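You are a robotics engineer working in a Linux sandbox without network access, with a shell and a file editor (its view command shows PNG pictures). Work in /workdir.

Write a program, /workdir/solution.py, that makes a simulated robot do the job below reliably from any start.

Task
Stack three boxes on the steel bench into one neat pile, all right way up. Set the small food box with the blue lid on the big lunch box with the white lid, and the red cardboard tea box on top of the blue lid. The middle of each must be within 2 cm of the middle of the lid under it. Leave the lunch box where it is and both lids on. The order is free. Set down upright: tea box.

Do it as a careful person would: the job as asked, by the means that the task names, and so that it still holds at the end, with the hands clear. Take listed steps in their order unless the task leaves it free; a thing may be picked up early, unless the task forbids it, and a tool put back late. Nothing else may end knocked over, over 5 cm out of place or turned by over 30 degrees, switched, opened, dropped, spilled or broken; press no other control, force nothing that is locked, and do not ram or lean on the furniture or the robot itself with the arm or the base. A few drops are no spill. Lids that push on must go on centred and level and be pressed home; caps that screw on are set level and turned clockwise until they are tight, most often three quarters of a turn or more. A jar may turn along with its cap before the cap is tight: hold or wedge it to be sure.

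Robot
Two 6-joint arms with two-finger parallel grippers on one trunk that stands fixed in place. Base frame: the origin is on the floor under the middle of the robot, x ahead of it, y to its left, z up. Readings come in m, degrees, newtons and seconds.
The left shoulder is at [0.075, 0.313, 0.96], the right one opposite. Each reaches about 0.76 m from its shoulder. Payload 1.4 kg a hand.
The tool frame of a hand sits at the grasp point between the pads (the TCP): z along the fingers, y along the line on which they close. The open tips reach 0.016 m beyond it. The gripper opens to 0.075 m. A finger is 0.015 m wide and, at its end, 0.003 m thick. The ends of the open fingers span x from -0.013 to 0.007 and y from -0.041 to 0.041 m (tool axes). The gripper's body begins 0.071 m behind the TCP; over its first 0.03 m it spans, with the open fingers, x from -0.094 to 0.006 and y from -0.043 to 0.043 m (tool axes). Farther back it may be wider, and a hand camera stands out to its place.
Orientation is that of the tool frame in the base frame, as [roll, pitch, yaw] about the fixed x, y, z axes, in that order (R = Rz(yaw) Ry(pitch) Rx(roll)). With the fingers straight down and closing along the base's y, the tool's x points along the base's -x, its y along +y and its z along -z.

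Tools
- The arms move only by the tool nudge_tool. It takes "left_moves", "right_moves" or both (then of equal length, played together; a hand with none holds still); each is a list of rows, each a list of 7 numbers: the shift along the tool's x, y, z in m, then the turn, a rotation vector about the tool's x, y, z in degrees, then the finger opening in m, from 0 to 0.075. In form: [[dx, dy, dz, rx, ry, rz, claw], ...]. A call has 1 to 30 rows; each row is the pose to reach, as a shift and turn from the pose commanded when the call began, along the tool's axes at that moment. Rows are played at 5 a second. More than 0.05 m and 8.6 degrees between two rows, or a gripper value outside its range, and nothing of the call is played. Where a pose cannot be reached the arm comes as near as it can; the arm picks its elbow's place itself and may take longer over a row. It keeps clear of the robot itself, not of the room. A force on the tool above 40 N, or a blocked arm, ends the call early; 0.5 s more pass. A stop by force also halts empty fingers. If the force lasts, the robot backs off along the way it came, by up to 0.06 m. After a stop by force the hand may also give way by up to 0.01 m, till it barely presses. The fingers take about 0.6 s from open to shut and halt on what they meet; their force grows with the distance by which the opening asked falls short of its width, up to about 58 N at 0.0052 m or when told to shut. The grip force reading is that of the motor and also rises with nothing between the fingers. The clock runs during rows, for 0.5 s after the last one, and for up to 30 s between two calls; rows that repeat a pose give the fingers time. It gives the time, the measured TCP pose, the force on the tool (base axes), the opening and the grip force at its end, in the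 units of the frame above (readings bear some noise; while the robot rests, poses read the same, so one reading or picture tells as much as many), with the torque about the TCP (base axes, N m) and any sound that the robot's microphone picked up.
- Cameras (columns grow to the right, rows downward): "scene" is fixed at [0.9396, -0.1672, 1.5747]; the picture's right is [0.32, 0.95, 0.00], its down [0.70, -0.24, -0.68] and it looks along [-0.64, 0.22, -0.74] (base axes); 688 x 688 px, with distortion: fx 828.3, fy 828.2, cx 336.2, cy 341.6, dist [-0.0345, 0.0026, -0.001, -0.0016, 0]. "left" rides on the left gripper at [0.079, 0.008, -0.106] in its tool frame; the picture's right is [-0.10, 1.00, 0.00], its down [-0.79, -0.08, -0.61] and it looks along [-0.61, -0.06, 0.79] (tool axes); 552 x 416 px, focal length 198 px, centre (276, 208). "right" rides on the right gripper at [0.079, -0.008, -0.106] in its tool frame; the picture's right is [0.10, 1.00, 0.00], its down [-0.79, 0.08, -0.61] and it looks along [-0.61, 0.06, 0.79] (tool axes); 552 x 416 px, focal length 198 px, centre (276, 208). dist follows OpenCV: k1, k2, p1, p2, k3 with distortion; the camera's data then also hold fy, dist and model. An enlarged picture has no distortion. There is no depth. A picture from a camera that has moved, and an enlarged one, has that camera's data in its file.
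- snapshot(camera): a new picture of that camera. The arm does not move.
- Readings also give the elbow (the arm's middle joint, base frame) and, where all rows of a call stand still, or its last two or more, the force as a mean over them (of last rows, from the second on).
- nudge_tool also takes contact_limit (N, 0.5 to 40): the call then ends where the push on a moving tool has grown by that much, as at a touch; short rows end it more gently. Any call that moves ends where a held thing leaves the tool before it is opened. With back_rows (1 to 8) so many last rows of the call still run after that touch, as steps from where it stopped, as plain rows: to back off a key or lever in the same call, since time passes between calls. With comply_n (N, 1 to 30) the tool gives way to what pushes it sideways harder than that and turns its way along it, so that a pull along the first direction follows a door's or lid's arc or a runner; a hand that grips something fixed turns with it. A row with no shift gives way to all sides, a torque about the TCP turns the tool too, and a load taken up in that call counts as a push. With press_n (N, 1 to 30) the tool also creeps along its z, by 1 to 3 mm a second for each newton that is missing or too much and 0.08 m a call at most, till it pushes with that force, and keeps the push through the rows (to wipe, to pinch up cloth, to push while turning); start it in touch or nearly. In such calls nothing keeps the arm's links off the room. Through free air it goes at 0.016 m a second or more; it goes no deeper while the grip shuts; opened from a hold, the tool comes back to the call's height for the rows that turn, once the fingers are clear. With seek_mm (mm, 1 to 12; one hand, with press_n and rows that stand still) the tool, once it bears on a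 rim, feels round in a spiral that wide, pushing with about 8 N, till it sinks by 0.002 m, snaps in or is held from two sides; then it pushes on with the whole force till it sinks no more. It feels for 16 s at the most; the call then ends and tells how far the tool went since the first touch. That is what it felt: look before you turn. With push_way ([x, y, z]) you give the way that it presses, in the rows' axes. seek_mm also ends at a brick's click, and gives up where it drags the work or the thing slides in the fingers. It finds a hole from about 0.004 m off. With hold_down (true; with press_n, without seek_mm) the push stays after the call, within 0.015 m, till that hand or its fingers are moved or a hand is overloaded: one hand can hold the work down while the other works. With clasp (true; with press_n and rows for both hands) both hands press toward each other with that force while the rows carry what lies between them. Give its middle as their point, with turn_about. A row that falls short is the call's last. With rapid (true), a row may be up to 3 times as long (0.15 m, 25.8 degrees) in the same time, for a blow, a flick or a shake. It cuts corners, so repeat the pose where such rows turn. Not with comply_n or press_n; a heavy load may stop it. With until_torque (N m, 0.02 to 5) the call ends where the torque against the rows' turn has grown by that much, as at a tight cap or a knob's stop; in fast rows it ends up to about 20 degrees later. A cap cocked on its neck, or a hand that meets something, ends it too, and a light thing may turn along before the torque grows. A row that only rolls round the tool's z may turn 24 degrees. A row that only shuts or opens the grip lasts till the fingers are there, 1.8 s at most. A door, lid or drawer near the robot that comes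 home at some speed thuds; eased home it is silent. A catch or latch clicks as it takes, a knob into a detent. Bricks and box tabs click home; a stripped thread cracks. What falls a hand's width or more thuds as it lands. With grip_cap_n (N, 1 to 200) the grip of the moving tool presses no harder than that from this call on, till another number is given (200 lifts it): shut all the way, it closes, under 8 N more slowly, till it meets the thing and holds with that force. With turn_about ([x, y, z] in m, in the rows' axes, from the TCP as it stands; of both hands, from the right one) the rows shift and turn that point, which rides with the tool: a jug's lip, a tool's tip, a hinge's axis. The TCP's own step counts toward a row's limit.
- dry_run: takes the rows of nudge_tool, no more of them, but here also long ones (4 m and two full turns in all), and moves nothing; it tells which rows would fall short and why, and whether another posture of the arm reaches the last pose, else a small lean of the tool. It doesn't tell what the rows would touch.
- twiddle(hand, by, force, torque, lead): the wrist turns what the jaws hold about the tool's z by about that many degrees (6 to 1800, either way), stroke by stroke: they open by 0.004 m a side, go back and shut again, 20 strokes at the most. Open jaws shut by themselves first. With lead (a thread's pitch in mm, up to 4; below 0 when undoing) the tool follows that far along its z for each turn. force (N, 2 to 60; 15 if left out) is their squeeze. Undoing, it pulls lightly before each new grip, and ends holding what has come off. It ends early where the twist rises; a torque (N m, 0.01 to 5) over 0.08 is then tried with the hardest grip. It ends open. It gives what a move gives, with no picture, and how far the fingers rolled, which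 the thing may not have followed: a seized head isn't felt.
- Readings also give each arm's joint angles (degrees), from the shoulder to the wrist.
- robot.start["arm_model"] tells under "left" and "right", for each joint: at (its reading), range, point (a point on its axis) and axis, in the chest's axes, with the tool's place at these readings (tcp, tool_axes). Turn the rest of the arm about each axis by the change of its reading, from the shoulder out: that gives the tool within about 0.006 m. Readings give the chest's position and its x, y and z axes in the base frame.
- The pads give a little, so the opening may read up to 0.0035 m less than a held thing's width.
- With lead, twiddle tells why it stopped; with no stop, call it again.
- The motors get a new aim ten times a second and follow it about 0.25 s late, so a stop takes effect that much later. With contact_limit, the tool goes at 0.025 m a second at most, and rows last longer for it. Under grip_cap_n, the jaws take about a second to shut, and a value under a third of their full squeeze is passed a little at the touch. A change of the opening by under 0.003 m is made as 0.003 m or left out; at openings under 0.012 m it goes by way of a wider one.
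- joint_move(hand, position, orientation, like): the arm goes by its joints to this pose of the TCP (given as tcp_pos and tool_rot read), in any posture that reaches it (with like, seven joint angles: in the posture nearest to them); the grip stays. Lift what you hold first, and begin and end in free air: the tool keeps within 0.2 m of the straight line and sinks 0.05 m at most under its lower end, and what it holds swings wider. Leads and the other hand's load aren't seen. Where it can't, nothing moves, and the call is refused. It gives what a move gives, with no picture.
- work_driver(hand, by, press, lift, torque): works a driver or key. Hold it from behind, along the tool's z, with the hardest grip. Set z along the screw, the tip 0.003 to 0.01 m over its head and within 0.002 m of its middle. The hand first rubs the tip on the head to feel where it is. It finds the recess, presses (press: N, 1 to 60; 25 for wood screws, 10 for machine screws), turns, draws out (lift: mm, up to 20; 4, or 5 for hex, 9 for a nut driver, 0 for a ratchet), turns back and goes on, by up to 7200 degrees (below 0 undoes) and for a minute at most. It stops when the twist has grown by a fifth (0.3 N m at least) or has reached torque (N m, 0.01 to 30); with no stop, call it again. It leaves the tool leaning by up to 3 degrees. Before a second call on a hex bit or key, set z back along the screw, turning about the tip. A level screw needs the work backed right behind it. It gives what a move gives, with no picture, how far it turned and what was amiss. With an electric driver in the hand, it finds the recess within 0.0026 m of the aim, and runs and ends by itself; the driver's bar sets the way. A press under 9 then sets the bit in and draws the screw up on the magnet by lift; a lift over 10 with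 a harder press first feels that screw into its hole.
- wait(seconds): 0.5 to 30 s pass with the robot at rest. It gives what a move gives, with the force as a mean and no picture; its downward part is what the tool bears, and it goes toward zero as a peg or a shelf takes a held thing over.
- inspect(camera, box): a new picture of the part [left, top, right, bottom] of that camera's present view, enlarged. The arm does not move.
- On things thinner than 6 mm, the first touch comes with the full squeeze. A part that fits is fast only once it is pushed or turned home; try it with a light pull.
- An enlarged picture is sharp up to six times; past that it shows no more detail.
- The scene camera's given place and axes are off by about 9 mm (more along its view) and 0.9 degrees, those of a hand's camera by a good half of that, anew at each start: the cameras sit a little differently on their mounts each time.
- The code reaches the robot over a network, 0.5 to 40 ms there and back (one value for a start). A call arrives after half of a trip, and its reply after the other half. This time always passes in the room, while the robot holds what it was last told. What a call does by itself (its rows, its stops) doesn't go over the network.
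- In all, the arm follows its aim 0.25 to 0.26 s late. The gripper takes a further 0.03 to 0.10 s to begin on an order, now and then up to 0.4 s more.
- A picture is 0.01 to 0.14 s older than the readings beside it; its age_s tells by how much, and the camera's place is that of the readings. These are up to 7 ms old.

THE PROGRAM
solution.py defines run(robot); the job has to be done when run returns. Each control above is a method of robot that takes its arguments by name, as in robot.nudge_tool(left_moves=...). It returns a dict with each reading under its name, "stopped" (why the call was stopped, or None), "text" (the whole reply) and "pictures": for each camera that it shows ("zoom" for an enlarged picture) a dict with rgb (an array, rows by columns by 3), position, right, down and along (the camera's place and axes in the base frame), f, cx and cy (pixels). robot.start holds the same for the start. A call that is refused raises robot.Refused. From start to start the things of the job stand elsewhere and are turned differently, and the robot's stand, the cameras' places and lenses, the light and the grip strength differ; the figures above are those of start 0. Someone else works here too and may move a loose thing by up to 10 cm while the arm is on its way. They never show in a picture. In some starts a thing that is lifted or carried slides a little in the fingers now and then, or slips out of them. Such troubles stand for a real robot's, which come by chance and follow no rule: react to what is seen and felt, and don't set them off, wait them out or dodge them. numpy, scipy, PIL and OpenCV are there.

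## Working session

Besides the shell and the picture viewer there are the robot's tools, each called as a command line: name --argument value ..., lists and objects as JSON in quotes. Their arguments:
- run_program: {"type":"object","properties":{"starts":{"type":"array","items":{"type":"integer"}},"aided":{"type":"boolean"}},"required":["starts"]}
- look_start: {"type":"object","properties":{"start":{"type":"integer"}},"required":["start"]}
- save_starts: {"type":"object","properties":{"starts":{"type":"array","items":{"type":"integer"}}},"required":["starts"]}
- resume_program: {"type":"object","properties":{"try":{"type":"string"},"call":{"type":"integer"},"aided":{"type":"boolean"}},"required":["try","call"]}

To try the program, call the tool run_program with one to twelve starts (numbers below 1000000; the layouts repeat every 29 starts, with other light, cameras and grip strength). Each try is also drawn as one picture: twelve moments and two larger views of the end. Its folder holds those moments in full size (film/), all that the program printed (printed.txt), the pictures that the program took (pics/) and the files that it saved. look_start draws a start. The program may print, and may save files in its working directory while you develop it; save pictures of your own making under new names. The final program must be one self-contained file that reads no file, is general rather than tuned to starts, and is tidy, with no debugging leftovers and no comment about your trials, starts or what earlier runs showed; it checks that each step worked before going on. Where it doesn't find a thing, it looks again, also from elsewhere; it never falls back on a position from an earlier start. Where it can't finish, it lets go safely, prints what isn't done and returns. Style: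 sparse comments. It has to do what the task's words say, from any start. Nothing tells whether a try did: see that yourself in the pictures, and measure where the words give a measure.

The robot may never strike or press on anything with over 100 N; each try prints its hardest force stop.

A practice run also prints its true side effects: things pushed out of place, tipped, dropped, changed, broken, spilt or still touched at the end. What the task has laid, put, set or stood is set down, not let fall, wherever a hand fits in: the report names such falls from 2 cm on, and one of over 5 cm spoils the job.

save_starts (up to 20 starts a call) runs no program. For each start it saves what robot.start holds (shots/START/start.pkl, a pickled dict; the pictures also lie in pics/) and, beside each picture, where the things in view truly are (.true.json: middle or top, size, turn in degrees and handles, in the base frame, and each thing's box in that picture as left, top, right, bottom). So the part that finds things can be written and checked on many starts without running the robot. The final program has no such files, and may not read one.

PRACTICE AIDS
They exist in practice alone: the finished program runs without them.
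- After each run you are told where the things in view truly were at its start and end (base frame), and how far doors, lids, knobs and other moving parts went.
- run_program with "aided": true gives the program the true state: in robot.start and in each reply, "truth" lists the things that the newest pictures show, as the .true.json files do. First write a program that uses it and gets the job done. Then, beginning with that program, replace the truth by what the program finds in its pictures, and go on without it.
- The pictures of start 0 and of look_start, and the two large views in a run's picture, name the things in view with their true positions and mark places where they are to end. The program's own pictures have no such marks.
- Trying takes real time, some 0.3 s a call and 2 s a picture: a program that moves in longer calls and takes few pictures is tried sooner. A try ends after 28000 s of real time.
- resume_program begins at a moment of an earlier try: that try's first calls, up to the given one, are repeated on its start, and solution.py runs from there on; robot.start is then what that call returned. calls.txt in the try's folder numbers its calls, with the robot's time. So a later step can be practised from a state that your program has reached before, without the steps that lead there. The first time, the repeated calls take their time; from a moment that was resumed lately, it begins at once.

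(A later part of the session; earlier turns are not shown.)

```bash
cd /workdir; cat src/job.py
```

```text
class Grip:
    """How a box is taken: tool poses, ways and the place for a first look are given in the box's own frame."""

    def __init__(self, hand, opening, force, widths, choices, way, stages, vantage, tilts):
        self.hand, self.opening, self.force, self.widths = hand, opening, force, widths
        self.choices, self.way, self.stages = choices, way, stages
        self.vantage, self.tilts = np.array(vantage), tilts


def rim_grips():
    """The food box is wider than the jaws, so a nearly level hand pinches the rim of a long side."""
    tip = np.array([0.006, 0.012 - SHAPES[FOOD].half[1], SHAPES[FOOD].height - RIM / 2])
    for dip, heading in itertools.product(range(12, 37, 4), (60, 52, 72, 90)):
        tool = pointing(tip, heading, 90 - dip, -90)
        flat = pointing(tip - [0, 0.003, 0], heading, 90, -90)
        yield tool.shifted(-tool.R @ TIP), flat.shifted(-flat.R @ TIP).inv(), 0


def straddle_grips():
    """The tea box narrows toward its top, so the fingers reach as far down its sides as there is room."""
    for higher, aside, lean in itertools.product((0, 0.008, 0.016, 0.023), (0, 0.003, -0.003), (50, 54, 58, 42, 34)):
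        tool = pointing([-0.025, 0, 0.040 + higher], 0, lean)
        yield tool.shifted([0, aside, 0]), tool.inv(), 0.35 * higher + 0.5 * abs(aside)


GRIPS = {
    FOOD: Grip("left", 0.044, 30, (0.011, 0.026), list(rim_grips()), lambda tool: np.array([0, 1.0, 0]),
               (0.04, 0.024), [0, -0.045, 0.11], range(6, 34, 3)),
    TEA: Grip("right", OPEN, 30, (0.042, 0.069), list(straddle_grips()), lambda tool: tool.R[:, 2],
              (0.085, 0.056), [-0.06, 0, 0.13], (0, -4, 4)),
}
WATCHERS = {FOOD: "right", TEA: "left"}
LEAST_QUALITY = {LUNCH: 0.35, FOOD: 0.3, TEA: 0.15}
HALF_TURN = Pose.upright(0, 0, 0, 180)
FOOT = block((-0.07, 0.07), (-0.033, 0.033), (0,))
IN_JAWS = [0.008, 0.0015, 0.008, 2.5, 8, 2.5]
SLIDES = [(0, 0, 0), (0.012, 0, 0), (-0.012, 0, 0), (0, 0.012, 0), (0, -0.012, 0), (0, 0, 12), (0, 0, -12)]
STEADY = [0.002, 0.002, 1e-6, 1e-6, 1e-6, 1]
LOOSE = [0.006, 0.006, 1e-6, 1e-6, 1e-6, 2]
SCENE_SLACK = [0.012, 0.012, 0.025, 0.9, 0.9, 0.9]
HAND_SLACK = [1e-6, 1e-6, 0.006, 3, 3, 3]
WATCHER_SLACK = [0.015, 0.015, 0.01, 3, 3, 3]
NEAR_SLACK = [0.002, 0.002, 0.003, 0.6, 0.6, 0.6]
HOVER = 0.022


def seat(name, pose):
    """Where a box stands when it is set squarely on the lid of this one."""
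    return pose.shifted(UP * (SHAPES[name].height - (RECESS if name == LUNCH else 0)))


def beside(name, pose, other):
    """How far the middle of another thing lies outside the outline of this one."""
    return outline_distance(pose.inv()(other.p)[:2], SHAPES[name].half, CORNER)


def apart(a, b):
    return np.linalg.norm((a.p - b.p)[:2])


def difference(a, b):
    """How far the ends of a box lie apart in two of its poses, roughly."""
    return apart(a, b) + 0.0012 * abs(wrap(a.yaw - b.yaw))


def in_front(view, name, pose, things):
    """The hulls of the other things that may hide a part of this one."""
    def hides(other):
        if abs(other.p[2] - pose.p[2]) > 0.03:
            return other.p[2] > pose.p[2]
        return apart(other, view.pose) < apart(pose, view.pose)

    return [other(SHAPES[n].points) for n, other in things.items() if n != name and hides(other)]


def track(views, name, things, reach):
    """Look for a box within some reach of where it is expected, giving that place the benefit of the doubt."""
    shape, guess = SHAPES[name], things[name]
    views = [view.without(in_front(view, name, guess, things)) for view in views]
    best = match(views, shape, around(guess, 0.012, 0.012))
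    if all(view.slack is FIXED for view in views):
        best = better(match(views, shape, [guess], FINE), best, 1.2)
    if best.quality < LEAST_QUALITY[name] + 0.25:
        guesses = around(guess, reach, 0.02, (0,) if reach < 0.06 else range(-45, 46, 15))
        best = better(best, match(views, shape, shortlist(views, shape, guesses, 50 if name == LUNCH else 20)), 1.3)
    return best


def search(views, name, lids, last):
    """Look all over the pictures for a box that stands on the bench or on one of the given lids."""
    shape, best = SHAPES[name], Match()
    views = [view.without([]) for view in views]
    for view in views if name != TEA else []:
        cover = sum(likeness(colour, view.rgb) > 0.6 for colour in {"blue", "red"} - {shape.colour})
        cover = cv2.morphologyEx(cover.astype(np.uint8), cv2.MORPH_OPEN, np.ones((5, 5), np.uint8))
        view.free *= cv2.dilate(cover, np.ones((3, 3), np.uint8)) == 0
    for under in [None, *lids]:
        base = BENCH if under is None else seat(under, lids[under]).p[2]
        guesses = [seat(under, lids[under])] if under else []
        for view in views:
            if name == TEA:
                guesses += shortlist(views, shape, find_tea(view, base), 6)
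            else:
                guesses += find_lid(view, shape, base, last.p if name == LUNCH and last else None)
        for guess in guesses:
            near = [n for n, pose in lids.items() if beside(n, pose, guess) < (0 if under == n else 0.02)]
            if (near[-1] if near else None) == under:
                masked = [view.without(in_front(view, name, guess, lids)) for view in views]
                best = better(best, match(masked, shape, [guess]))
    return best


def scan(views, expected):
    """The boxes that the pictures show."""
    found = {}
    for k, name in enumerate(SHAPES):
        things = {**expected, **found}
        best = track(views, name, things, 0.04) if name in expected else Match()
        if best.quality < LEAST_QUALITY[name] + 0.2:
            lids = {n: things[n] for n in list(SHAPES)[:k] if n in things}
            best = better(best, search(views, name, lids, expected.get(name)), 1.3)
        if best.quality > LEAST_QUALITY[name]:
            found[name] = best.pose
    return found


def unhidden(view, things):
    """For each box, the view with the others that stand in front of it masked out."""
    return {name: view.without(in_front(view, name, pose, things)) for name, pose in things.items()}


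def refine(view, camera, things, reaches, anchor=None):
    """Fit a camera and the standing boxes together, of which one may be held in place.

    Returns how well they fit, and the boxes' poses.
    """
    slack = LOOSE if anchor in things else ON_PLANE
    bodies = {name: Body(pose, FIXED if name == anchor else slack) for name, pose in things.items()}
    counts = fit([(masked, camera, SHAPES[name], bodies[name])
                  for name, masked in unhidden(view.at(camera.pose), things).items()], reaches)
    return support(counts), {name: body.pose for name, body in bodies.items()}


def align(view, things):
    """The pose of a hand's camera at which known boxes fit its picture best."""
    def standing_out(guess):
        return sum(contrast(masked, SHAPES[n], things[n]) for n, masked in unhidden(view.at(guess), things).items())

    guesses = [view.pose * Pose([0, 0, 0], turn([a, b, 0])) for a in range(-12, 13, 2) for b in range(-10, 11, 2)]
    best, anchor = Match(), min(things, key=list(SHAPES).index)
    for guess in [view.pose] + sorted(guesses, key=standing_out)[-10:]:
        camera = Body(guess, WATCHER_SLACK, likeliest=view.pose)
        refine(view, camera, things, WIDE[:3], anchor)
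        best = better(best, Match(refine(view, camera, things, WIDE[2:], anchor)[0], camera.pose))
    return best


class Job:
    """The boxes' poses are kept in the scene camera's frame; each arm knows how it stands to that frame."""

    def __init__(self, robot):
        self.robot = robot
        self.arms = {hand: Arm(robot, hand) for hand in HANDS}
        self.at = {}
        self.scene = self.watcher = self.held = self.gripped = self.way_out = None

    def prepare(self):
        for arm in self.arms.values():
            arm.rise(HIGH - 0.02)
            arm.move(arm.aim, OPEN, rest=3)
        for arm in reversed(self.arms.values()):
            arm.calibrate()
            arm.park()
        view = self.look()[0]
        self.at, camera = scan([view], {}), Body(view.pose, SCENE_SLACK)
        if self.at:
            self.at = refine(view, camera, self.at, WIDE[1:])[1]
        self.scene = camera.pose

    def other(self, arm):
        return self.arms["left" if arm.hand == "right" else "right"]

    def hand_view(self, arm):
        other = self.other(arm)
        return arm.view().without(arm.hulls() + ([] if other.parked else other.hulls() + other.links()))

    def look(self):
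        """Pictures from the cameras that stand still, with the arms masked out."""
        view = View(self.robot.snapshot(camera="scene")["pictures"]["scene"])
        view.pose = self.scene or view.pose
        view = view.without([hull for arm in self.arms.values() for hull in arm.hulls() + arm.links()])
        return [view] + ([self.hand_view(self.watcher)] if self.watcher else [])

    def watch(self, arm, aside=0.0):
        """Make a hand the second steady camera, and tie it to the scene by the boxes that both see."""
        middle = self.at[LUNCH].p if LUNCH in self.at else np.array([0.48, 0.0, BENCH])
        pose = arm.outlook(middle + [0, aside * arm.side, 0])
        if pose and self.watcher is arm and apart(pose, arm.pose) < 0.06:
            return
        self.watcher = None
        self.other(arm).park()
        if pose is None:
            return arm.park()
        arm.swing(pose)
        arm.move(arm.aim, 0.02, rest=3)
        far, close = self.look()[0], self.hand_view(arm)
        self.at.update(scan([far], self.at))
        camera = align(close, self.at) if self.at else Match()
        if camera.quality > 0.3:
            arm.pose, self.watcher = camera.pose * arm.mount.inv(), arm
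        else:
            close.slack = HAND_SLACK
            self.at.update(scan([close], self.at))

    def survey(self, hand):
        """Find all boxes, with this hand watching if it can; a missing box is looked for from elsewhere."""
        arm, other = self.arms[hand], self.other(self.arms[hand])
        for eye, aside in [(arm, 0), (other, 0), (arm, 0.2), (other, 0.2), (arm, -0.08), (other, -0.08)]:
            self.watch(eye, aside)
            found = scan(self.look(), self.at)
            self.at.update(found)
            if len(found) == len(SHAPES):
                self.at = found
                return
        raise Trouble("not all three boxes are to be seen standing upright")

    def follow(self, views, name):
        """Take note if the steady cameras show that a standing box has moved. Returns how well they see it."""
        best = track(views, name, self.at, 0.13)
        if best.quality > LEAST_QUALITY[name] and difference(best.pose, self.at[name]) > 0.012:
            self.at[name] = best.pose
        return best.quality

    def locate(self, arm, name):
        """Find a standing box from above and measure the hand against it. Returns by how much it has moved."""
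        before = self.at[name]
        seen, close = self.follow(self.look(), name) > LEAST_QUALITY[name], self.hand_view(arm)
        close.slack = HAND_SLACK
        best = track([close], name, self.at, 0.13)
        if best.quality < LEAST_QUALITY[name]:
            raise Trouble(f"the {name} is not where it was")
        if not seen or difference(best.pose, self.at[name]) > 0.06:
            self.at[name] = best.pose
        camera = Body(best.cameras[0].shifted(self.at[name].p - best.pose.p), WATCHER_SLACK,
                      pivot=close.pivot, likeliest=close.pose)
        refine(close, camera, self.at, WIDE[2:], name)
        arm.pose = camera.pose * arm.mount.inv()
        return difference(self.at[name], before)

    def home_in(self, arm, name):
        """Correct the hand's pose from close by, where its camera tells much less about distance and heading."""
        before = self.at[name]
        self.follow(self.look(), name)
        close = unhidden(self.hand_view(arm), self.at)[name]
        camera = Body(close.pose, NEAR_SLACK, pivot=close.pivot)
        quality = support(fit([(close, camera, SHAPES[name], Body(before))], WIDE[1:]))
        if quality < LEAST_QUALITY[name] + 0.1 or difference(self.at[name], before) > 0.03:
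            raise Trouble(f"the {name} has moved")
        arm.pose, self.at[name] = camera.pose * arm.mount.inv(), before

    def check_hold(self, arm, name, under=None):
        """Measure how a box sits in the jaws and where it is, and find the lid that it is going to."""
        views, close = self.look(), arm.view()
        if not self.holds(arm, name):
            raise Trouble(f"the {name} left the fingers")
        shape, self.at[name] = SHAPES[name], arm.pose * self.held
        if under and self.follow(views, under) < LEAST_QUALITY[under] / 2:
            raise Trouble(f"the {under} is not where it was")
        jaws = close.without(arm.hulls()[-2 if name == TEA else 0:])
        around_it = {n: view for n, view in unhidden(close.without(arm.hulls()), self.at).items() if n != name}
        fits = []
        for dx, dz, angle in SLIDES:
            hand = Body(arm.pose, [0.008, 0.008, 0.005, 2, 2, 2], likeliest=arm.pose.shifted(-UP * arm.offset[2] / 2))
            box = Body(Pose([dx, 0, dz], turn([0, angle, 0])) * self.held, IN_JAWS, hand, TIP / 2, self.gripped)
            eye = Body(arm.mount, FIXED, hand)
            sights = [(jaws, eye, shape, box)] + [(view, view.camera(), shape, box) for view in views]
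            counts = fit(sights + [(view, eye, SHAPES[n], Body(self.at[n], STEADY if n == under else LOOSE))
                                   for n, view in around_it.items()])
            fits.append((support(counts[:len(sights)]), hand.pose, box.local))
        quality, hand, held = max(fits, key=lambda result: result[0] * (1.1 if result is fits[0] else 1))
        if quality > LEAST_QUALITY[name]:
            arm.pose, self.held = hand, held
        self.at[name] = arm.pose * self.held

    def holds(self, arm, name):
        least, most = GRIPS[name].widths
        return arm.claw == 0 and least < arm.width < most

    def plan_setting(self, name, held, goal, hover=HOVER):
        """Tool poses with the box just touching its place and with it standing, as square as the arm allows.

        Also returns by how many degrees they are out of square.
        """
        grip, arm = GRIPS[name], self.arms[GRIPS[name].hand]
        outward = goal.p - arm.points[0]
        goal = max(goal, goal * HALF_TURN, key=lambda box: (box * held.inv()).R[:2, 2] @ outward[:2])
        easier = arm.easier(goal * held.inv())
        for twist, tilt in sorted(itertools.product(range(0, 41, 5), grip.tilts), key=lambda t: t[0] + 2 * abs(t[1])):
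            box = goal * Pose.upright(0, 0, 0, twist * easier)
            flat = box * held.inv()
            axis = np.cross(UP, flat.R[:, 2])
            tilted = box.turned(turn(axis * tilt / np.linalg.norm(axis)), box(UP * held.inv().p[2]))
            tool = tilted.shifted(UP * (goal.p[2] - tilted(FOOT)[:, 2].min())) * held.inv()
            stood = tool.shifted(UP * (flat.p[2] - tool.p[2]))
            if arm.reaches(tool.shifted(UP * (hover + SAG)), stood):
                return tool, stood, twist + abs(tilt)
        raise Trouble(f"the place for the {name} is out of reach")

    def plan_grip(self, name, goal):
        """The tool's pose on the box and the box's pose in the jaws, for a grip that also serves at the goal."""
        grip, arm = GRIPS[name], self.arms[GRIPS[name].hand]
        others = {n: pose for n, pose in self.at.items() if n != name}
        outward = self.at[name].p - arm.points[0]
        least, best = np.inf, None
        for (tool, held, cost), box in itertools.product(grip.choices, (self.at[name], self.at[name] * HALF_TURN)):
            poses = [box * tool, box * tool.shifted(-grip.way(tool) * grip.stages[1])]
            if cost > least - 0.0005 or poses[0].R[:2, 2] @ outward[:2] < 0 or not arm.reaches(*poses):
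                continue
            room = min(clearance(pose, grip.opening, others) for pose in poses)
            try:
                skew = self.plan_setting(name, held, goal)[2]
            except Trouble:
                continue
            cost += max(0.006 - room, 0) + 0.0003 * max(skew - 2 * grip.tilts[0], 0)
            if room > -0.004 and cost < least:
                least, best = cost, (box, tool, held)
        if best is None:
            raise Trouble(f"the hand can't get at the {name}")
        self.at[name], tool, held = best
        return tool, held

    def pick(self, name, goal):
        grip, arm = GRIPS[name], self.arms[GRIPS[name].hand]
        for _ in range(3):
            tool, held = self.plan_grip(name, goal)
            vantage = self.at[name] * tool.shifted(grip.vantage)
            if arm.parked:
                arm.swing(arm.eased(vantage.shifted(UP * max(HIGH - vantage.p[2], 0))))
            arm.go(arm.eased(vantage), 0.01, claw=grip.opening)
            if self.locate(arm, name) < 0.02:
                break
        way = grip.way(tool)
        self.way_out = -self.at[name].R @ way
        for back in grip.stages:
            arm.go(arm.eased(self.at[name] * tool.shifted(-way * back)), 0.003)
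            self.home_in(arm, name)
        arm.go(self.at[name] * tool.shifted(-way * back * 0.8), 0.003)
        arm.go(self.at[name] * tool, 0.006, speed=0.03)
        arm.move(arm.aim, 0.0, rest=7, grip_cap_n=grip.force)
        if not self.holds(arm, name):
            raise Trouble(f"the fingers missed the {name}")
        self.held = self.gripped = held

    def lift(self, arm, z):
        """Raise the held box till its lowest corner is at this height."""
        low = (arm.pose * self.held)(FOOT)[:, 2].min()
        if low < z - 0.005:
            arm.go(arm.pose.shifted(UP * (z - low)), 0.008, speed=0.07)

    def carry(self, name, under, goal):
        """Bring the held box over its place, checking on both. Returns the place."""
        arm = self.arms[GRIPS[name].hand]
        clear = max(pose.p[2] + SHAPES[n].height for n, pose in self.at.items() if n not in (name, TEA)) + 0.04
        self.lift(arm, clear)
        hover = max(clear - goal.p[2], HOVER)
        tool = self.plan_setting(name, self.held, goal, hover)[0].shifted(UP * hover)
        for _ in range(6):
            arm.go(tool, 0.004)
            self.check_hold(arm, name, under)
            goal = seat(under, self.at[under]) if under else goal
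            tool = self.plan_setting(name, self.held, goal)[0].shifted(UP * HOVER)
            if apart(tool, arm.pose) < 0.005 and np.linalg.norm(rotvec(tool.R @ arm.pose.R.T)) < 6:
                break
        return goal

    def set_down(self, name, goal):
        grip, arm = GRIPS[name], self.arms[GRIPS[name].hand]
        box = arm.pose * self.held
        arm.shift((goal.p - box(UP * self.held.inv().p[2])) * [1, 1, 0] - UP * 0.005, speed=0.02)
        box = arm.pose * self.held
        arm.lower(arm.pose.p[2] - box(FOOT)[:, 2].min() + goal.p[2])
        way = box.R @ grip.way(self.held.inv())
        self.way_out = -np.append(way[:2], 0) / np.linalg.norm(way[:2])
        drop = np.clip(arm.pose.p[2] - goal.p[2] - self.held.inv().p[2], 0, 0.03)
        arm.move(arm.aim.shifted(-UP * drop), grip.opening, speed=0.012, rest=3)
        self.at[name], self.held = Pose.upright(*goal.p, box.yaw), None

    def withdraw(self, name):
        grip, arm = GRIPS[name], self.arms[GRIPS[name].hand]
        way, self.held, self.way_out = self.way_out, None, None
        if arm.claw < grip.opening:
            arm.move(arm.aim, grip.opening, rest=3)
        if way is not None:
            start, far = arm.pose, way * (grip.stages[0] + 0.005) + UP * 0.005
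            exits = [raised(start.shifted(far), 0)]
            if name == TEA:
                exits += [raised(start.shifted(d), lean) for lean in (10, 20) for d in (far, UP * 0.055)]
            clear = next((pose for pose in exits if arm.reaches(pose, pose.shifted(UP * 0.01))), exits[0])
            arm.go(start.shifted((clear.p - start.p) / 4), 0.005, speed=0.03)
            arm.go(clear, 0.02, speed=0.06)
        arm.park()

    def transfer(self, name, under, goal):
        """Set a box on the lid of another or, with no lid named, at a place on the bench."""
        arm = self.arms[GRIPS[name].hand]
        try:
            self.pick(name, goal)
            origin, self.way_out = self.at[name], None
            try:
                self.lift(arm, origin.p[2] + 0.02)
                self.check_hold(arm, name)
                self.set_down(name, self.carry(name, under, goal))
            except Trouble:
                if self.held and self.holds(arm, name):
                    self.set_down(name, self.carry(name, None, origin))
                elif self.held:
                    self.at[name] = origin
                raise
        finally:
            self.withdraw(name)

    def offset(self, name, under):
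        """How far a box is from the middle of the lid it stands on; infinite if it stands elsewhere."""
        goal = seat(under, self.at[under])
        return apart(self.at[name], goal) if abs(self.at[name].p[2] - goal.p[2]) < 0.01 else np.inf

    def next_move(self, tries):
        """The box to move next and the lid it goes on, if any."""
        covered = self.offset(TEA, FOOD) < np.inf
        if self.offset(FOOD, LUNCH) > (0.018 if covered or tries[FOOD] > 2 else 0.012):
            return (TEA, None) if covered else (FOOD, LUNCH)
        if self.offset(TEA, FOOD) > (0.018 if tries[TEA] > 2 else 0.014):
            return TEA, FOOD
        return None, None

    def stack(self):
        self.prepare()
        tries, name, tea_home = {FOOD: 0, TEA: 0}, FOOD, None
        for _ in range(8):
            self.survey(WATCHERS[name])
            tea_home = tea_home or self.at[TEA]
            name, under = self.next_move(tries)
            if name is None:
                return
            self.watch(self.arms[WATCHERS[name]])
            tries[name] += 1
            try:
                self.transfer(name, under, seat(under, self.at[under]) if under else tea_home)
                name = TEA if under else FOOD
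            except Trouble as trouble:
                print(f"Trying again: {trouble}.")
        raise Trouble("too many attempts failed")


def run(robot):
    job = Job(robot)
    try:
        job.stack()
        print("Done: the three boxes are stacked.")
    except Trouble as trouble:
        print(f"Not done: {trouble}.")
    for arm in job.arms.values():
        arm.park()
```

```bash
cd /workdir; cat src/debug.py; W=190 ./lg 020_start21 | head -120
```

```text
# ---- debugging wrapper (development only)
import sys, time
np.set_printoptions(precision=3, suppress=True, linewidth=170)
_log = open("log.txt", "w")
_S = {"n": 0, "t": 0, "robot": None}
def L(*a):
    _log.write("%6.1f " % _S["t"] + " ".join(str(x) for x in a) + "\n"); _log.flush()
def _ps(p):
    return "None" if p is None else "%s y%.1f t%.1f" % (p.p, p.yaw, p.tilt)
_print = print
def print(*a):
    L("PRINT", *a); _print(*a)
def _wrap(cls, name, after=None, before=None):
    f = getattr(cls, name)
    def g(self, *a, **k):
        if before: before(self, a, k)
        r = f(self, *a, **k)
        if after: after(self, a, k, r)
        return r
    setattr(cls, name, g)
def _note(self, a, k, r):
    _S["t"] = a[0]["time_s"]; _S["F"] = a[0][self.hand + "_wrist_force"]; _S["q"] = a[0][self.hand + "_joint angles"]
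    if a[0].get("stopped"): L("STOPPED", a[0]["stopped"])
    for line in a[0].get("text", "").splitlines():
        if "sound" in line.lower() or "short" in line.lower(): L("TEXT", line[:200], [k for k in a[0] if not k.startswith(("left", "right"))])
_wrap(Arm, "note", _note)
_wrap(Arm, "move", lambda s, a, k, r: _S.__setitem__("n", _S["n"] + 1))
def _go(s, a, k, r):
    L("  go", s.hand[0], "%d calls" % _S["n"], s.pose.p, "miss", np.round((a[0].p - s.pose.p) * 1000), "lag", np.round((s.aim.p - s.read.p) * 1000), "w", s.width, "F", _S["F"])
_wrap(Arm, "go", _go, lambda s, a, k: _S.__setitem__("n", 0))
_wrap(Arm, "calibrate", lambda s, a, k, r: L("calibrate", s.hand, np.round((s.mount.p - s.given_mount.p) * 1000, 1), _S.pop("best", [0, 0])[1]))
def _truth():
    t = _S.pop("truth", None)
    if t: L("      true", " | ".join("%s %s y%s t%s" % (x["name"][:4], x["centre"], x["yaw"], x["tilt"]) for x in t if x["name"] in SHAPES))
_pics = []
_fit = fit
def fit(sights, *a, **k):
    r = _fit(sights, *a, **k)
    q = [support(c) for c in r]
    score = support(r) + 10 * len(r)
    if score > _S.get("best", (0,))[0]: _S["best"] = (score, np.round(q, 2), [(v, c.pose, sh, t.pose) for v, c, sh, t in sights])
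    return r
def _save(tag):
    b = _S.pop("best", None)
    if not b: return 0
    ims = {}
    for view, cam, shape, pose in b[2]:
        im, U = ims.setdefault(id(view.rgb), (view.rgb[..., ::-1].astype(np.uint8).copy(), []))
        u = view.project(pose(shape.outline(pose.inv()(cam.p), 0.004)[0]), cam); U.append(u)
        for (x, y), f in zip(u, view.sample(view.free, u[None])[0] if len(u) else []):
            cv2.circle(im, (int(round(x)), int(round(y))), 0, (0, 255, 0) if f > .9 else (255, 0, 255), 2)
    for im, U in ims.values():
        U = [u for u in U if len(u) and (np.abs(u - np.array(im.shape[1::-1]) / 2) < np.array(im.shape[1::-1]) / 2).all(1).any()]
        U = np.clip(np.vstack(U + [np.zeros((0, 2))]), 0, im.shape[1::-1])
        if len(U):
            c, h = (U.min(0) + U.max(0)) / 2, min((U.max(0) - U.min(0)).max() / 2 + 30, 250)
            im = cv2.resize(cv2.getRectSubPix(im, (int(2 * h), int(2 * h)), tuple(map(float, c))), (360, 360))
        cv2.putText(im, "%.0fs %s %s" % (_S["t"], tag[:4], np.round(b[1], 2)), (5, im.shape[0] - 8), 0, 0.5, (0, 255, 255), 1)
        cv2.imwrite("fit_%03d.jpg" % len(_pics), im); _pics.append(tag)
    return "%s #%d" % (np.round(b[1], 2), len(_pics) - 1)
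import pickle
_shots = []
def _dump(job, tag, **k):
    state = dict(watcher=job.watcher and job.watcher.hand, at=job.at, scene=job.scene, held=job.held, gripped=job.gripped,
                 arms={h: dict(read=a.read, offset=a.offset.tolist(), twist=a.twist.tolist(), angles=a.angles.tolist(), parked=a.parked, mount=a.mount, width=a.width, claw=a.claw) for h, a in job.arms.items()}, t=_S["t"], **k)
    def plain(x):
        if isinstance(x, Pose): return ("pose", x.p.tolist(), x.R.tolist())
        if isinstance(x, dict): return {n: plain(v) for n, v in x.items()}
        return x
    _shots.append([tag, plain(state), _S["shots"]]); pickle.dump((_shots, _S["truths"]), open("states.pkl", "wb"))
_S["shots"] = 0; _S["truths"] = []
class _Spy:
    def __init__(self, r): self.r = r
    def __getattr__(self, n): return getattr(self.r, n)
    def snapshot(self, **k):
        r = self.r.snapshot(**k); _S["shots"] += 1
        t = [x for x in r.get("truth") or [] if x["name"] in SHAPES]
        _S["truths"].append(t)
        if t: _S["truth"] = t; _S.setdefault("T", {}).update({x["name"]: x for x in t})
        return r
_run = run
def run(robot):
    try: _run(_Spy(robot))
    finally: pickle.dump((_shots, _S["truths"]), open("states.pkl", "wb"))
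def _rel(job, name, under):
    T = _S.get("T", {})
    if name not in T or under not in T: return ""
    h = {FOOD: .030, LUNCH: .031, TEA: .039}
    est = job.at[name](UP * h[name]) - job.at[under](UP * h[under])
    return "RELERR %s tilt %.0f/%d" % (np.round((est - np.subtract(T[name]["centre"], T[under]["centre"])) * 1000), job.at[name].tilt, T[name]["tilt"])
def _located(which):
    f = getattr(Job, which)
    def g(self, arm, name):
        _S.pop("best", None)
        try:
            r = f(self, arm, name)
        except Trouble:
            L(which, "FAILED", name, _save(name)); _truth(); raise
        L(which, name, "q", _save(name), _ps(self.at[name]), "off %.0f" % ((r or 0) * 1000), "err", np.round((arm.pose.p - arm.read.p) * 1000), np.round(rotvec(arm.twist), 1)); _truth()
        return r
    setattr(Job, which, g)
_located("locate"); _located("home_in")
_wrap(Job, "follow", lambda s, a, k, r: _S.pop("best", None) if r else None)
def _held(s, a, k, r):
    d = s.held * s.gripped.inv()
    L("held", a[1], "q", _save("held"), "w", a[0].width, "drot", np.round(rotvec(d.R), 1), "dp", np.round((d(TIP / 2) - TIP / 2) * 1000), "=>", _ps(a[0].pose * s.held), "err", np.round(a[0].offset * 1000), _rel(s, a[1], a[2]) if len(a) > 2 and a[2] else ""); _truth()
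_wrap(Job, "check_hold", _held, lambda s, a, k: (_S.pop("best", None), _dump(s, "hold", args=a[1:])))
_wrap(Job, "pick", lambda s, a, k, r: L("picked", a[0], "w", s.arms[GRIPS[a[0]].hand].width, "q", np.round(_S["q"])))
_wrap(Job, "plan_grip", lambda s, a, k, r: L("plan", a[0], "dip %.0f" % (r[0].tilt - 90), "heading %.0f" % np.degrees(np.arctan2(r[0].R[1, 2], r[0].R[0, 2]))))
_wrap(Job, "set_down", lambda s, a, k, r: L("set down", a[0], _ps(a[1]), "tool", _ps(s.arms[GRIPS[a[0]].hand].pose), "q", np.round(_S["q"])))
_wrap(Arm, "shift", lambda s, a, k, r: L("    shift", np.round(a[0] * 1000), "->", np.round(s.pose.p * 1000, 1), "lag", np.round((s.aim.p - s.read.p) * 1000), "F", _S["F"]))
_wrap(Arm, "lower", None, lambda s, a, k: L("  lower to %.4f" % a[0]))
_align = align
def align(*a):
    _S.pop("best", None); t0 = time.process_time()
    r = _align(*a); L("  align q %.2f" % r.quality, _save("align"), "%.1fs" % (time.process_time() - t0)); return r
_wrap(Job, "watch", lambda s, a, k, r: L("watch", a[0].hand, bool(s.watcher), "err", np.round(a[0].offset * 1000), np.round(rotvec(a[0].twist), 1)))
_search = search
def search(view, name, *a):
    r = _search(view, name, *a); L("    search", name, "q %.2f" % r[0], _ps(r[1])); return r
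_track = track
def track(view, name, *a):
    r = _track(view, name, *a); L("    track", name, "q %.2f" % r[0], _ps(r[1])); return r
def _surveyed(s, a, k, r):
    L("survey", " | ".join(n[:4] + " " + _ps(p) for n, p in s.at.items()), "offsets %.0f %.0f" % (s.offset(FOOD, LUNCH) * 1000, s.offset(TEA, FOOD) * 1000), _rel(s, FOOD, LUNCH), _rel(s, TEA, FOOD)); _truth()
_wrap(Job, "survey", _surveyed, lambda s, a, k: _dump(s, "survey", args=a))
 6.9 calibrate right [-4.5 0.9 2.1] [0.53 0.7 ]
 11.0 calibrate left [-3.2 -2.9 5.8] [0.61 0.7 ]
 18.5 align q 0.76 [0.93 0.88 0.36] #0 0.5s
 18.5 watch right True err [-30. 6. -3.] [0.4 -0.6 0.8]
 18.5 survey lunc [0.465 -0.009 0.8 ] y88.8 | food [0.46 0.224 0.8 ] y88.7 | tea [0.467 -0.159 0.8 ] y-1.2 offsets inf inf RELERR [5. 2. -0.] tilt 0/0 RELERR [-7. -3. 0.] tilt 0/0
 18.5 true food [0.48, 0.22, 0.83] y-90.0 | tea [0.494, -0.16, 0.839] y0.0 | lunc [0.49, -0.01, 0.831] y-90.0 t0
 18.5 watch right True err [-30. 6. -3.] [0.4 -0.6 0.8]
 18.5 plan food dip 12 heading 52
 22.6 locate food q [0.88 0.8 0. ] #1 [0.46 0.224 0.8 ] y-91.3 off 0 err [-10. 5. -8.] [-1.3 0.5 -6. ]
 22.6 true food [0.48, 0.22, 0.83] y-90.0 | tea [0.494, -0.16, 0.839] y0.0 | lunc [0.49, -0.01, 0.831] y-90.0 t0
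 25.6 home_in food q [0.75] #2 [0.46 0.224 0.8 ] y-91.3 off 0 err [-9. 5. -3.] [-0.9 0.4 -6.1]
 25.6 true food [0.48, 0.22, 0.83] y-90.0 | tea [0.494, -0.16, 0.839] y0.0 | lunc [0.49, -0.01, 0.831] y-90.0 t0
 27.0 home_in food q [0.7] #3 [0.46 0.224 0.8 ] y-91.3 off 0 err [-9. 4. -3.] [-1.1 0.5 -6. ]
 27.0 true food [0.48, 0.22, 0.83] y-90.0 | tea [0.494, -0.16, 0.839] y0.0 | lunc [0.49, -0.01, 0.831] y-90.0 t0
 32.7 picked food w 0.0167 q [-13. 34. 0. 152. -81. 39. 71.]
 34.0 held food q [0.59 0.75 0.73 0.8 0. ] #6 w 0.0164 drot [4.2 0.8 2.9] dp [-0. 0. -1.] => [0.461 0.226 0.83 ] y-93.6 t8.4 err [-7. 0. -7.] 
 34.0 true food [0.484, 0.219, 0.861] y-92.0 t8 | tea [0.494, -0.16, 0.839] y0.0 | lunc [0.49, -0.01, 0.831] y-90.0 t0
 40.7 held food q [0.64 0.62 0.46 0.29 0.04] #9 w 0.0164 drot [1.5 -3.1 1.7] dp [-3. -0. -8.] => [0.454 0.008 0.911] y-87.3 t7.5 err [-9. 2. -17.] RELERR [-2. 7. 1.] tilt 7/10
 40.7 true food [0.484, -0.003, 0.939] y-90.0 t10 | tea [0.494, -0.16, 0.839] y0.0 | lunc [0.49, -0.01, 0.831] y-90.0 t0
 44.7 held food q [0.77 0.73 0.58 0.62 0.61] #12 w 0.0164 drot [1.7 2.8 1.5] dp [-1. -0. 1.] => [0.456 -0.012 0.891] y-96.7 t11.8 err [-14. 1. -18.] RELERR [-2. -2. -2.] tilt 12/11
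 44.7 true food [0.487, -0.015, 0.922] y-95.0 t11 | tea [0.494, -0.16, 0.839] y0.0 | lunc [0.49, -0.01, 0.831] y-90.0 t0
 46.6 held food q [0.79 0.67 0.59 0.82 0.7 ] #15 w 0.0164 drot [5. 1.6 3.8] dp [-2. 0. 8.] => [0.464 0.002 0.895] y-91.1 t8.7 err [-18. 7. -16.] RELERR [-0. -1. -2.] tilt 9/9
 46.6 true food [0.492, -0.002, 0.926] y-89.0 t9 | tea [0.494, -0.16, 0.839] y0.0 | lunc [0.49, -0.01, 0.831] y-90.0 t0
 48.3 held food q [0.79 0.69 0.63 0.85 0.72] #18 w 0.0164 drot [4.9 1.5 3.5] dp [-1. 0. 9.] => [0.457 -0.003 0.893] y-91.5 t8.9 err [-18. 8. -16.] RELERR [-1. -1. -2.] tilt 9/9
 48.3 true food [0.487, -0.006, 0.925] y-90.0 t9 | tea [0.494, -0.16, 0.839] y0.0 | lunc [0.49, -0.01, 0.831] y-90.0 t0
 59.9 set down food [0.465 -0.009 0.866] y88.8 tool [0.406 -0.001 0.928] y-127.0 t100.8 q [34. 24. 0. 143. -70. 87. 90.]
 72.6 align q 0.79 [0.87 0.79 0.56] #19 0.5s
 72.6 watch left True err [-27. 6. -8.] [-1.6 1.9 -3.1]
 72.6 survey lunc [0.465 -0.009 0.8 ] y88.8 | food [0.463 -0.006 0.866] y-89.9 | tea [0.467 -0.158 0.8 ] y-3.2 offsets 3 inf RELERR [-1. 0. -0.] tilt 0/0 RELERR [-1. -0. 0.] tilt 0/0
 72.6 true food [0.489, -0.008, 0.896] y-88.0 | tea [0.494, -0.16, 0.839] y0.0 | lunc [0.49, -0.01, 0.831] y-90.0 t0
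 72.6 watch left True err [-27. 6. -8.] [-1.6 1.9 -3.1]
 72.6 plan tea dip 32 heading 0
 78.5 locate tea q [0.87 0.75 0.34] #20 [0.467 -0.158 0.8 ] y-3.2 off 0 err [-36. 7. -1.] [1.3 -0.7 0.5]
 78.5 true food [0.489, -0.008, 0.896] y-88.0 | tea [0.494, -0.16, 0.839] y0.0 | lunc [0.49, -0.01, 0.831] y-90.0 t0
 80.5 home_in FAILED tea [0.61] #21
 80.5 true food [0.489, -0.008, 0.896] y-88.0 | tea [0.494, -0.16, 0.839] y0.0 | lunc [0.49, -0.01, 0.831] y-90.0 t0
 89.5 PRINT Trying again: the tea has moved.
 89.5 watch left True err [-27. 6. -8.] [-1.6 1.9 -3.1]
 89.5 survey lunc [0.465 -0.009 0.8 ] y88.8 | food [0.463 -0.006 0.866] y-90.0 | tea [0.461 -0.128 0.8 ] y-33.1 offsets 3 inf RELERR [-1. 0. -0.] tilt 0/0 RELERR [-6. 31. 0.] tilt 0/0
 89.5 true food [0.489, -0.008, 0.896] y-88.0 | tea [0.494, -0.16, 0.839] y0.0 | lunc [0.49, -0.01, 0.831] y-90.0 t0
 89.5 watch left True err [-27. 6. -8.] [-1.6 1.9 -3.1]
 89.5 PRINT Trying again: the hand can't get at the tea.
 89.5 watch left True err [-27. 6. -8.] [-1.6 1.9 -3.1]
 89.5 survey lunc [0.465 -0.008 0.8 ] y88.9 | food [0.463 -0.006 0.866] y-90.0 | tea [0.461 -0.128 0.8 ] y-33.1 offsets 3 inf RELERR [-1. 0. -0.] tilt 0/0 RELERR [-6. 31. 0.] tilt 0/0
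 89.5 true food [0.489, -0.008, 0.896] y-88.0 | tea [0.494, -0.16, 0.839] y0.0 | lunc [0.49, -0.01, 0.831] y-90.0 t0
 89.5 watch left True err [-27. 6. -8.] [-1.6 1.9 -3.1]
 89.5 PRINT Trying again: the hand can't get at the tea.
 89.5 watch left True err [-27. 6. -8.] [-1.6 1.9 -3.1]
 89.5 survey lunc [0.465 -0.009 0.8 ] y88.9 | food [0.463 -0.007 0.866] y-89.8 | tea [0.461 -0.128 0.8 ] y-33.0 offsets 3 inf RELERR [-1. 0. -0.] tilt 0/0 RELERR [-6. 31. 0.] tilt 0/0
 89.5 true food [0.489, -0.008, 0.896] y-88.0 | tea [0.494, -0.16, 0.839] y0.0 | lunc [0.49, -0.01, 0.831] y-90.0 t0
 89.5 watch left True err [-27. 6. -8.] [-1.6 1.9 -3.1]
 89.5 PRINT Trying again: the hand can't get at the tea.
 89.5 watch left True err [-27. 6. -8.] [-1.6 1.9 -3.1]
 89.5 survey lunc [0.465 -0.009 0.8 ] y88.9 | food [0.463 -0.007 0.866] y-89.8 | tea [0.461 -0.128 0.8 ] y-33.0 offsets 3 inf RELERR [-1. 0. -0.] tilt 0/0 RELERR [-6. 31. 0.] tilt 0/0
 89.5 true food [0.489, -0.008, 0.896] y-88.0 | tea [0.494, -0.16, 0.839] y0.0 | lunc [0.49, -0.01, 0.831] y-90.0 t0
 89.5 watch left True err [-27. 6. -8.] [-1.6 1.9 -3.1]
 89.5 PRINT Trying again: the hand can't get at the tea.
 89.5 watch left True err [-27. 6. -8.] [-1.6 1.9 -3.1]
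 89.5 survey lunc [0.465 -0.009 0.8 ] y88.9 | food [0.463 -0.006 0.866] y-89.9 | tea [0.461 -0.128 0.8 ] y-33.1 offsets 3 inf RELERR [-1. 0. -0.] tilt 0/0 RELERR [-6. 31. 0.] tilt 0/0
 89.5 true food [0.489, -0.008, 0.896] y-88.0 | tea [0.494, -0.16, 0.839] y0.0 | lunc [0.49, -0.01, 0.831] y-90.0 t0
 89.5 watch left True err [-27. 6. -8.] [-1.6 1.9 -3.1]
 89.5 PRINT Trying again: the hand can't get at the tea.
 89.5 watch left True err [-27. 6. -8.] [-1.6 1.9 -3.1]
 89.5 survey lunc [0.465 -0.009 0.8 ] y88.9 | food [0.463 -0.006 0.866] y-89.9 | tea [0.461 -0.128 0.8 ] y-33.1 offsets 3 inf RELERR [-1. 0. -0.] tilt 0/0 RELERR [-6. 31. 0.] tilt 0/0
 89.5 true food [0.489, -0.008, 0.896] y-88.0 | tea [0.494, -0.16, 0.839] y0.0 | lunc [0.49, -0.01, 0.831] y-90.0 t0
 89.5 watch left True err [-27. 6. -8.] [-1.6 1.9 -3.1]
 89.5 PRINT Trying again: the hand can't get at the tea.
 89.5 PRINT Not done: too many attempts failed.
```

```bash
cd /workdir; W=190 ./lg 020_start29 | tail -70; ls runs/020_start29 runs/020_start21
```

```text
 6.9 calibrate right [-3.2 -3. 6.5] [0.61 0.7 ]
 11.1 calibrate left [-2.1 -1.4 1.8] [0.7 0.7]
 18.7 align q 0.63 [0.92 0.49 0.26] #0 0.5s
 18.7 watch right True err [-15. -3. 8.] [-1.9 -4.5 1. ]
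 18.7 survey lunc [0.481 -0.024 0.8 ] y90.6 | food [0.469 0.206 0.8 ] y89.8 | tea [0.5 -0.182 0.8 ] y-0.0 offsets inf inf RELERR [-2. -0. -0.] tilt 0/0 RELERR [2. 1. 0.] tilt 0/0
 18.7 true food [0.48, 0.22, 0.83] y-90.0 | tea [0.509, -0.169, 0.839] y0.0 | lunc [0.49, -0.01, 0.831] y-90.0 t0
 18.7 watch right True err [-15. -3. 8.] [-1.9 -4.5 1. ]
 18.7 plan food dip 16 heading 60
 24.1 locate food q [0.84 0.82 0. ] #1 [0.469 0.206 0.8 ] y-90.2 off 0 err [-13. -11. 0.] [-0.4 1.3 2.1]
 24.1 true food [0.48, 0.22, 0.83] y-90.0 | tea [0.509, -0.169, 0.839] y0.0 | lunc [0.49, -0.01, 0.831] y-90.0 t0
 26.4 home_in food q [0.7] #2 [0.469 0.206 0.8 ] y-90.2 off 0 err [-14. -11. 2.] [-0.1 1.2 2.4]
 26.4 true food [0.48, 0.22, 0.83] y-90.0 | tea [0.509, -0.169, 0.839] y0.0 | lunc [0.49, -0.01, 0.831] y-90.0 t0
 27.7 home_in food q [0.67] #3 [0.469 0.206 0.8 ] y-90.2 off 0 err [-14. -11. 1.] [0. 1.3 2.7]
 27.7 true food [0.48, 0.22, 0.83] y-90.0 | tea [0.509, -0.169, 0.839] y0.0 | lunc [0.49, -0.01, 0.831] y-90.0 t0
 33.5 picked food w 0.0175 q [-8. 33. 0. 155. -81. 54. 82.]
 35.0 held food q [0.64 0.83 0.25 0.72 0. ] #6 w 0.0163 drot [2.4 -0.1 1.7] dp [2. 0. 3.] => [0.465 0.21 0.829] y-91.3 t13.1 err [-11. -11. -1.] 
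 35.0 true food [0.482, 0.218, 0.86] y-92.0 t11 | tea [0.509, -0.169, 0.839] y0.0 | lunc [0.49, -0.01, 0.831] y-90.0 t0
 43.1 held food q [0.75 0.82 0.5 0.9 0.62] #9 w 0.0163 drot [2.3 0.1 1.3] dp [-4. 0. 6.] => [0.477 -0.012 0.907] y-89.5 t9.7 err [-13. -10. -6.] RELERR [-0. 4. -1.] tilt 10/9
 43.1 true food [0.49, -0.005, 0.938] y-90.0 t9 | tea [0.509, -0.169, 0.839] y0.0 | lunc [0.49, -0.01, 0.831] y-90.0 t0
 47.2 held food q [0.74 0.8 0.43 0.81 0.66] #12 w 0.0163 drot [2.4 -0.1 1.2] dp [-3. 0. 8.] => [0.471 -0.019 0.891] y-89.7 t9.6 err [-15. -8. -4.] RELERR [-0. 2. -1.] tilt 10/8
 47.2 true food [0.484, -0.01, 0.921] y-90.0 t8 | tea [0.509, -0.169, 0.839] y0.0 | lunc [0.49, -0.01, 0.831] y-90.0 t0
 59.2 set down food [0.481 -0.024 0.866] y90.6 tool [0.424 -0.024 0.931] y-119.1 t98.6 q [38. 28. 0. 141. -72. 100. 96.]
 73.0 align q 0.84 [0.87 0.77 0.51] #13 0.5s
 73.0 watch left True err [-17. -16. -2.] [-0.8 -0.4 2.5]
 73.0 survey lunc [0.481 -0.024 0.8 ] y90.7 | food [0.483 -0.028 0.866] y-88.7 | tea [0.503 -0.183 0.8 ] y0.4 offsets 5 inf RELERR [0. 2. -0.] tilt 0/0 RELERR [3. -2. -0.] tilt 0/0
 73.0 true food [0.492, -0.016, 0.896] y-89.0 | tea [0.509, -0.169, 0.839] y0.0 | lunc [0.49, -0.01, 0.831] y-90.0 t0
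 73.0 watch left True err [-17. -16. -2.] [-0.8 -0.4 2.5]
 73.0 plan tea dip 48 heading 0
 78.0 locate tea q [0.58 0.35 0.61] #14 [0.503 -0.183 0.8 ] y0.4 off 0 err [-12. -8. 5.] [-3.1 -5.8 1.8]
 78.0 true food [0.492, -0.016, 0.896] y-89.0 | tea [0.509, -0.169, 0.839] y0.0 | lunc [0.49, -0.01, 0.831] y-90.0 t0
 80.7 home_in tea q [0.77] #15 [0.503 -0.183 0.8 ] y0.4 off 0 err [-12. -8. 6.] [-2.9 -5.9 1.8]
 80.7 true food [0.492, -0.016, 0.896] y-89.0 | tea [0.509, -0.169, 0.839] y0.0 | lunc [0.49, -0.01, 0.831] y-90.0 t0
 83.9 home_in tea q [0.77] #16 [0.503 -0.183 0.8 ] y0.4 off 0 err [-11. -7. 7.] [-2.9 -5.9 1.8]
 83.9 true food [0.492, -0.016, 0.896] y-89.0 | tea [0.509, -0.169, 0.839] y0.0 | lunc [0.49, -0.01, 0.831] y-90.0 t0
 90.8 picked tea w 0.0643 q [20. 27. 0. 111. 8. 104. 15.]
 94.4 held tea q [0.65 0.48 0.06 0.72 0.06] #19 w 0.0643 drot [-2. 0.9 1.1] dp [-4. 0. -3.] => [0.503 -0.182 0.826] y2.9 t2.8 err [-12. -8. 5.] 
 94.4 true food [0.492, -0.016, 0.896] y-89.0 | tea [0.509, -0.17, 0.863] y0.0 t2 | lunc [0.49, -0.01, 0.831] y-90.0 t0
 105.5 held tea q [0.73 0. 0.32 0.22 0.38] #22 w 0.0643 drot [-0.4 2.3 0.4] dp [-0. 0. -0.] => [0.492 -0.044 0.967] y90.1 t3.9 err [-5. -20. 2.] RELERR [6. -13. -2.] tilt 4/10
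 105.5 true food [0.492, -0.016, 0.896] y-89.0 | tea [0.493, -0.017, 1.008] y86.0 t10 | lunc [0.49, -0.01, 0.831] y-90.0 t0
 108.3 held tea q [0.61 0. 0.36 0.33 0.33] #25 w 0.0643 drot [-0.3 2.1 0.1] dp [1. -0. 0.] => [0.484 -0.027 0.958] y91.1 t1.7 err [-5. -18. 3.] RELERR [6. -10. -2.] tilt 2/7
 108.3 true food [0.492, -0.016, 0.896] y-89.0 | tea [0.486, -0.004, 0.999] y88.0 t7 | lunc [0.49, -0.01, 0.831] y-90.0 t0
 114.9 set down tea [0.483 -0.028 0.934] y-88.7 tool [0.485 -0.047 0.972] y-88.3 t136.3 q [27. 42. 0. 51. 66. 61. -58.]
 119.7 PRINT Trying again: the right arm can't reach.
 119.7 watch left True err [-17. -16. -2.] [-0.8 -0.4 2.5]
 119.7 survey lunc [0.481 -0.024 0.8 ] y90.4 | food [0.481 -0.029 0.866] y-88.9 | tea [0.48 -0.02 0.934] y87.5 offsets 6 9 RELERR [-2. 0. -0.] tilt 0/0 RELERR [2. -5. -0.] tilt 0/0
 119.7 true food [0.492, -0.016, 0.896] y-90.0 | tea [0.489, -0.002, 0.973] y89.0 | lunc [0.49, -0.01, 0.831] y-90.0 t0
 119.7 PRINT Done: the threees are stacked.
runs/020_start21:
calls.txt
film
film.png
fit_000.jpg
fit_001.jpg
fit_002.jpg
fit_003.jpg
fit_004.jpg
fit_005.jpg
fit_006.jpg
fit_007.jpg
fit_008.jpg
fit_009.jpg
fit_010.jpg
fit_011.jpg
fit_012.jpg
fit_013.jpg
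fit_014.jpg
fit_015.jpg
fit_016.jpg
fit_017.jpg
fit_018.jpg
fit_019.jpg
fit_020.jpg
fit_021.jpg
log.txt
pics
printed.txt
solution.py
states.pkl

runs/020_start29:
calls.txt
film
film.png
fit_000.jpg
fit_001.jpg
fit_002.jpg
fit_003.jpg
fit_004.jpg
fit_005.jpg
fit_006.jpg
fit_007.jpg
fit_008.jpg
fit_009.jpg
fit_010.jpg
fit_011.jpg
fit_012.jpg
fit_013.jpg
fit_014.jpg
fit_015.jpg
fit_016.jpg
fit_017.jpg
fit_018.jpg
fit_019.jpg
fit_020.jpg
fit_021.jpg
fit_022.jpg
fit_023.jpg
fit_024.jpg
fit_025.jpg
log.txt
pics
printed.txt
solution.py
states.pkl
```

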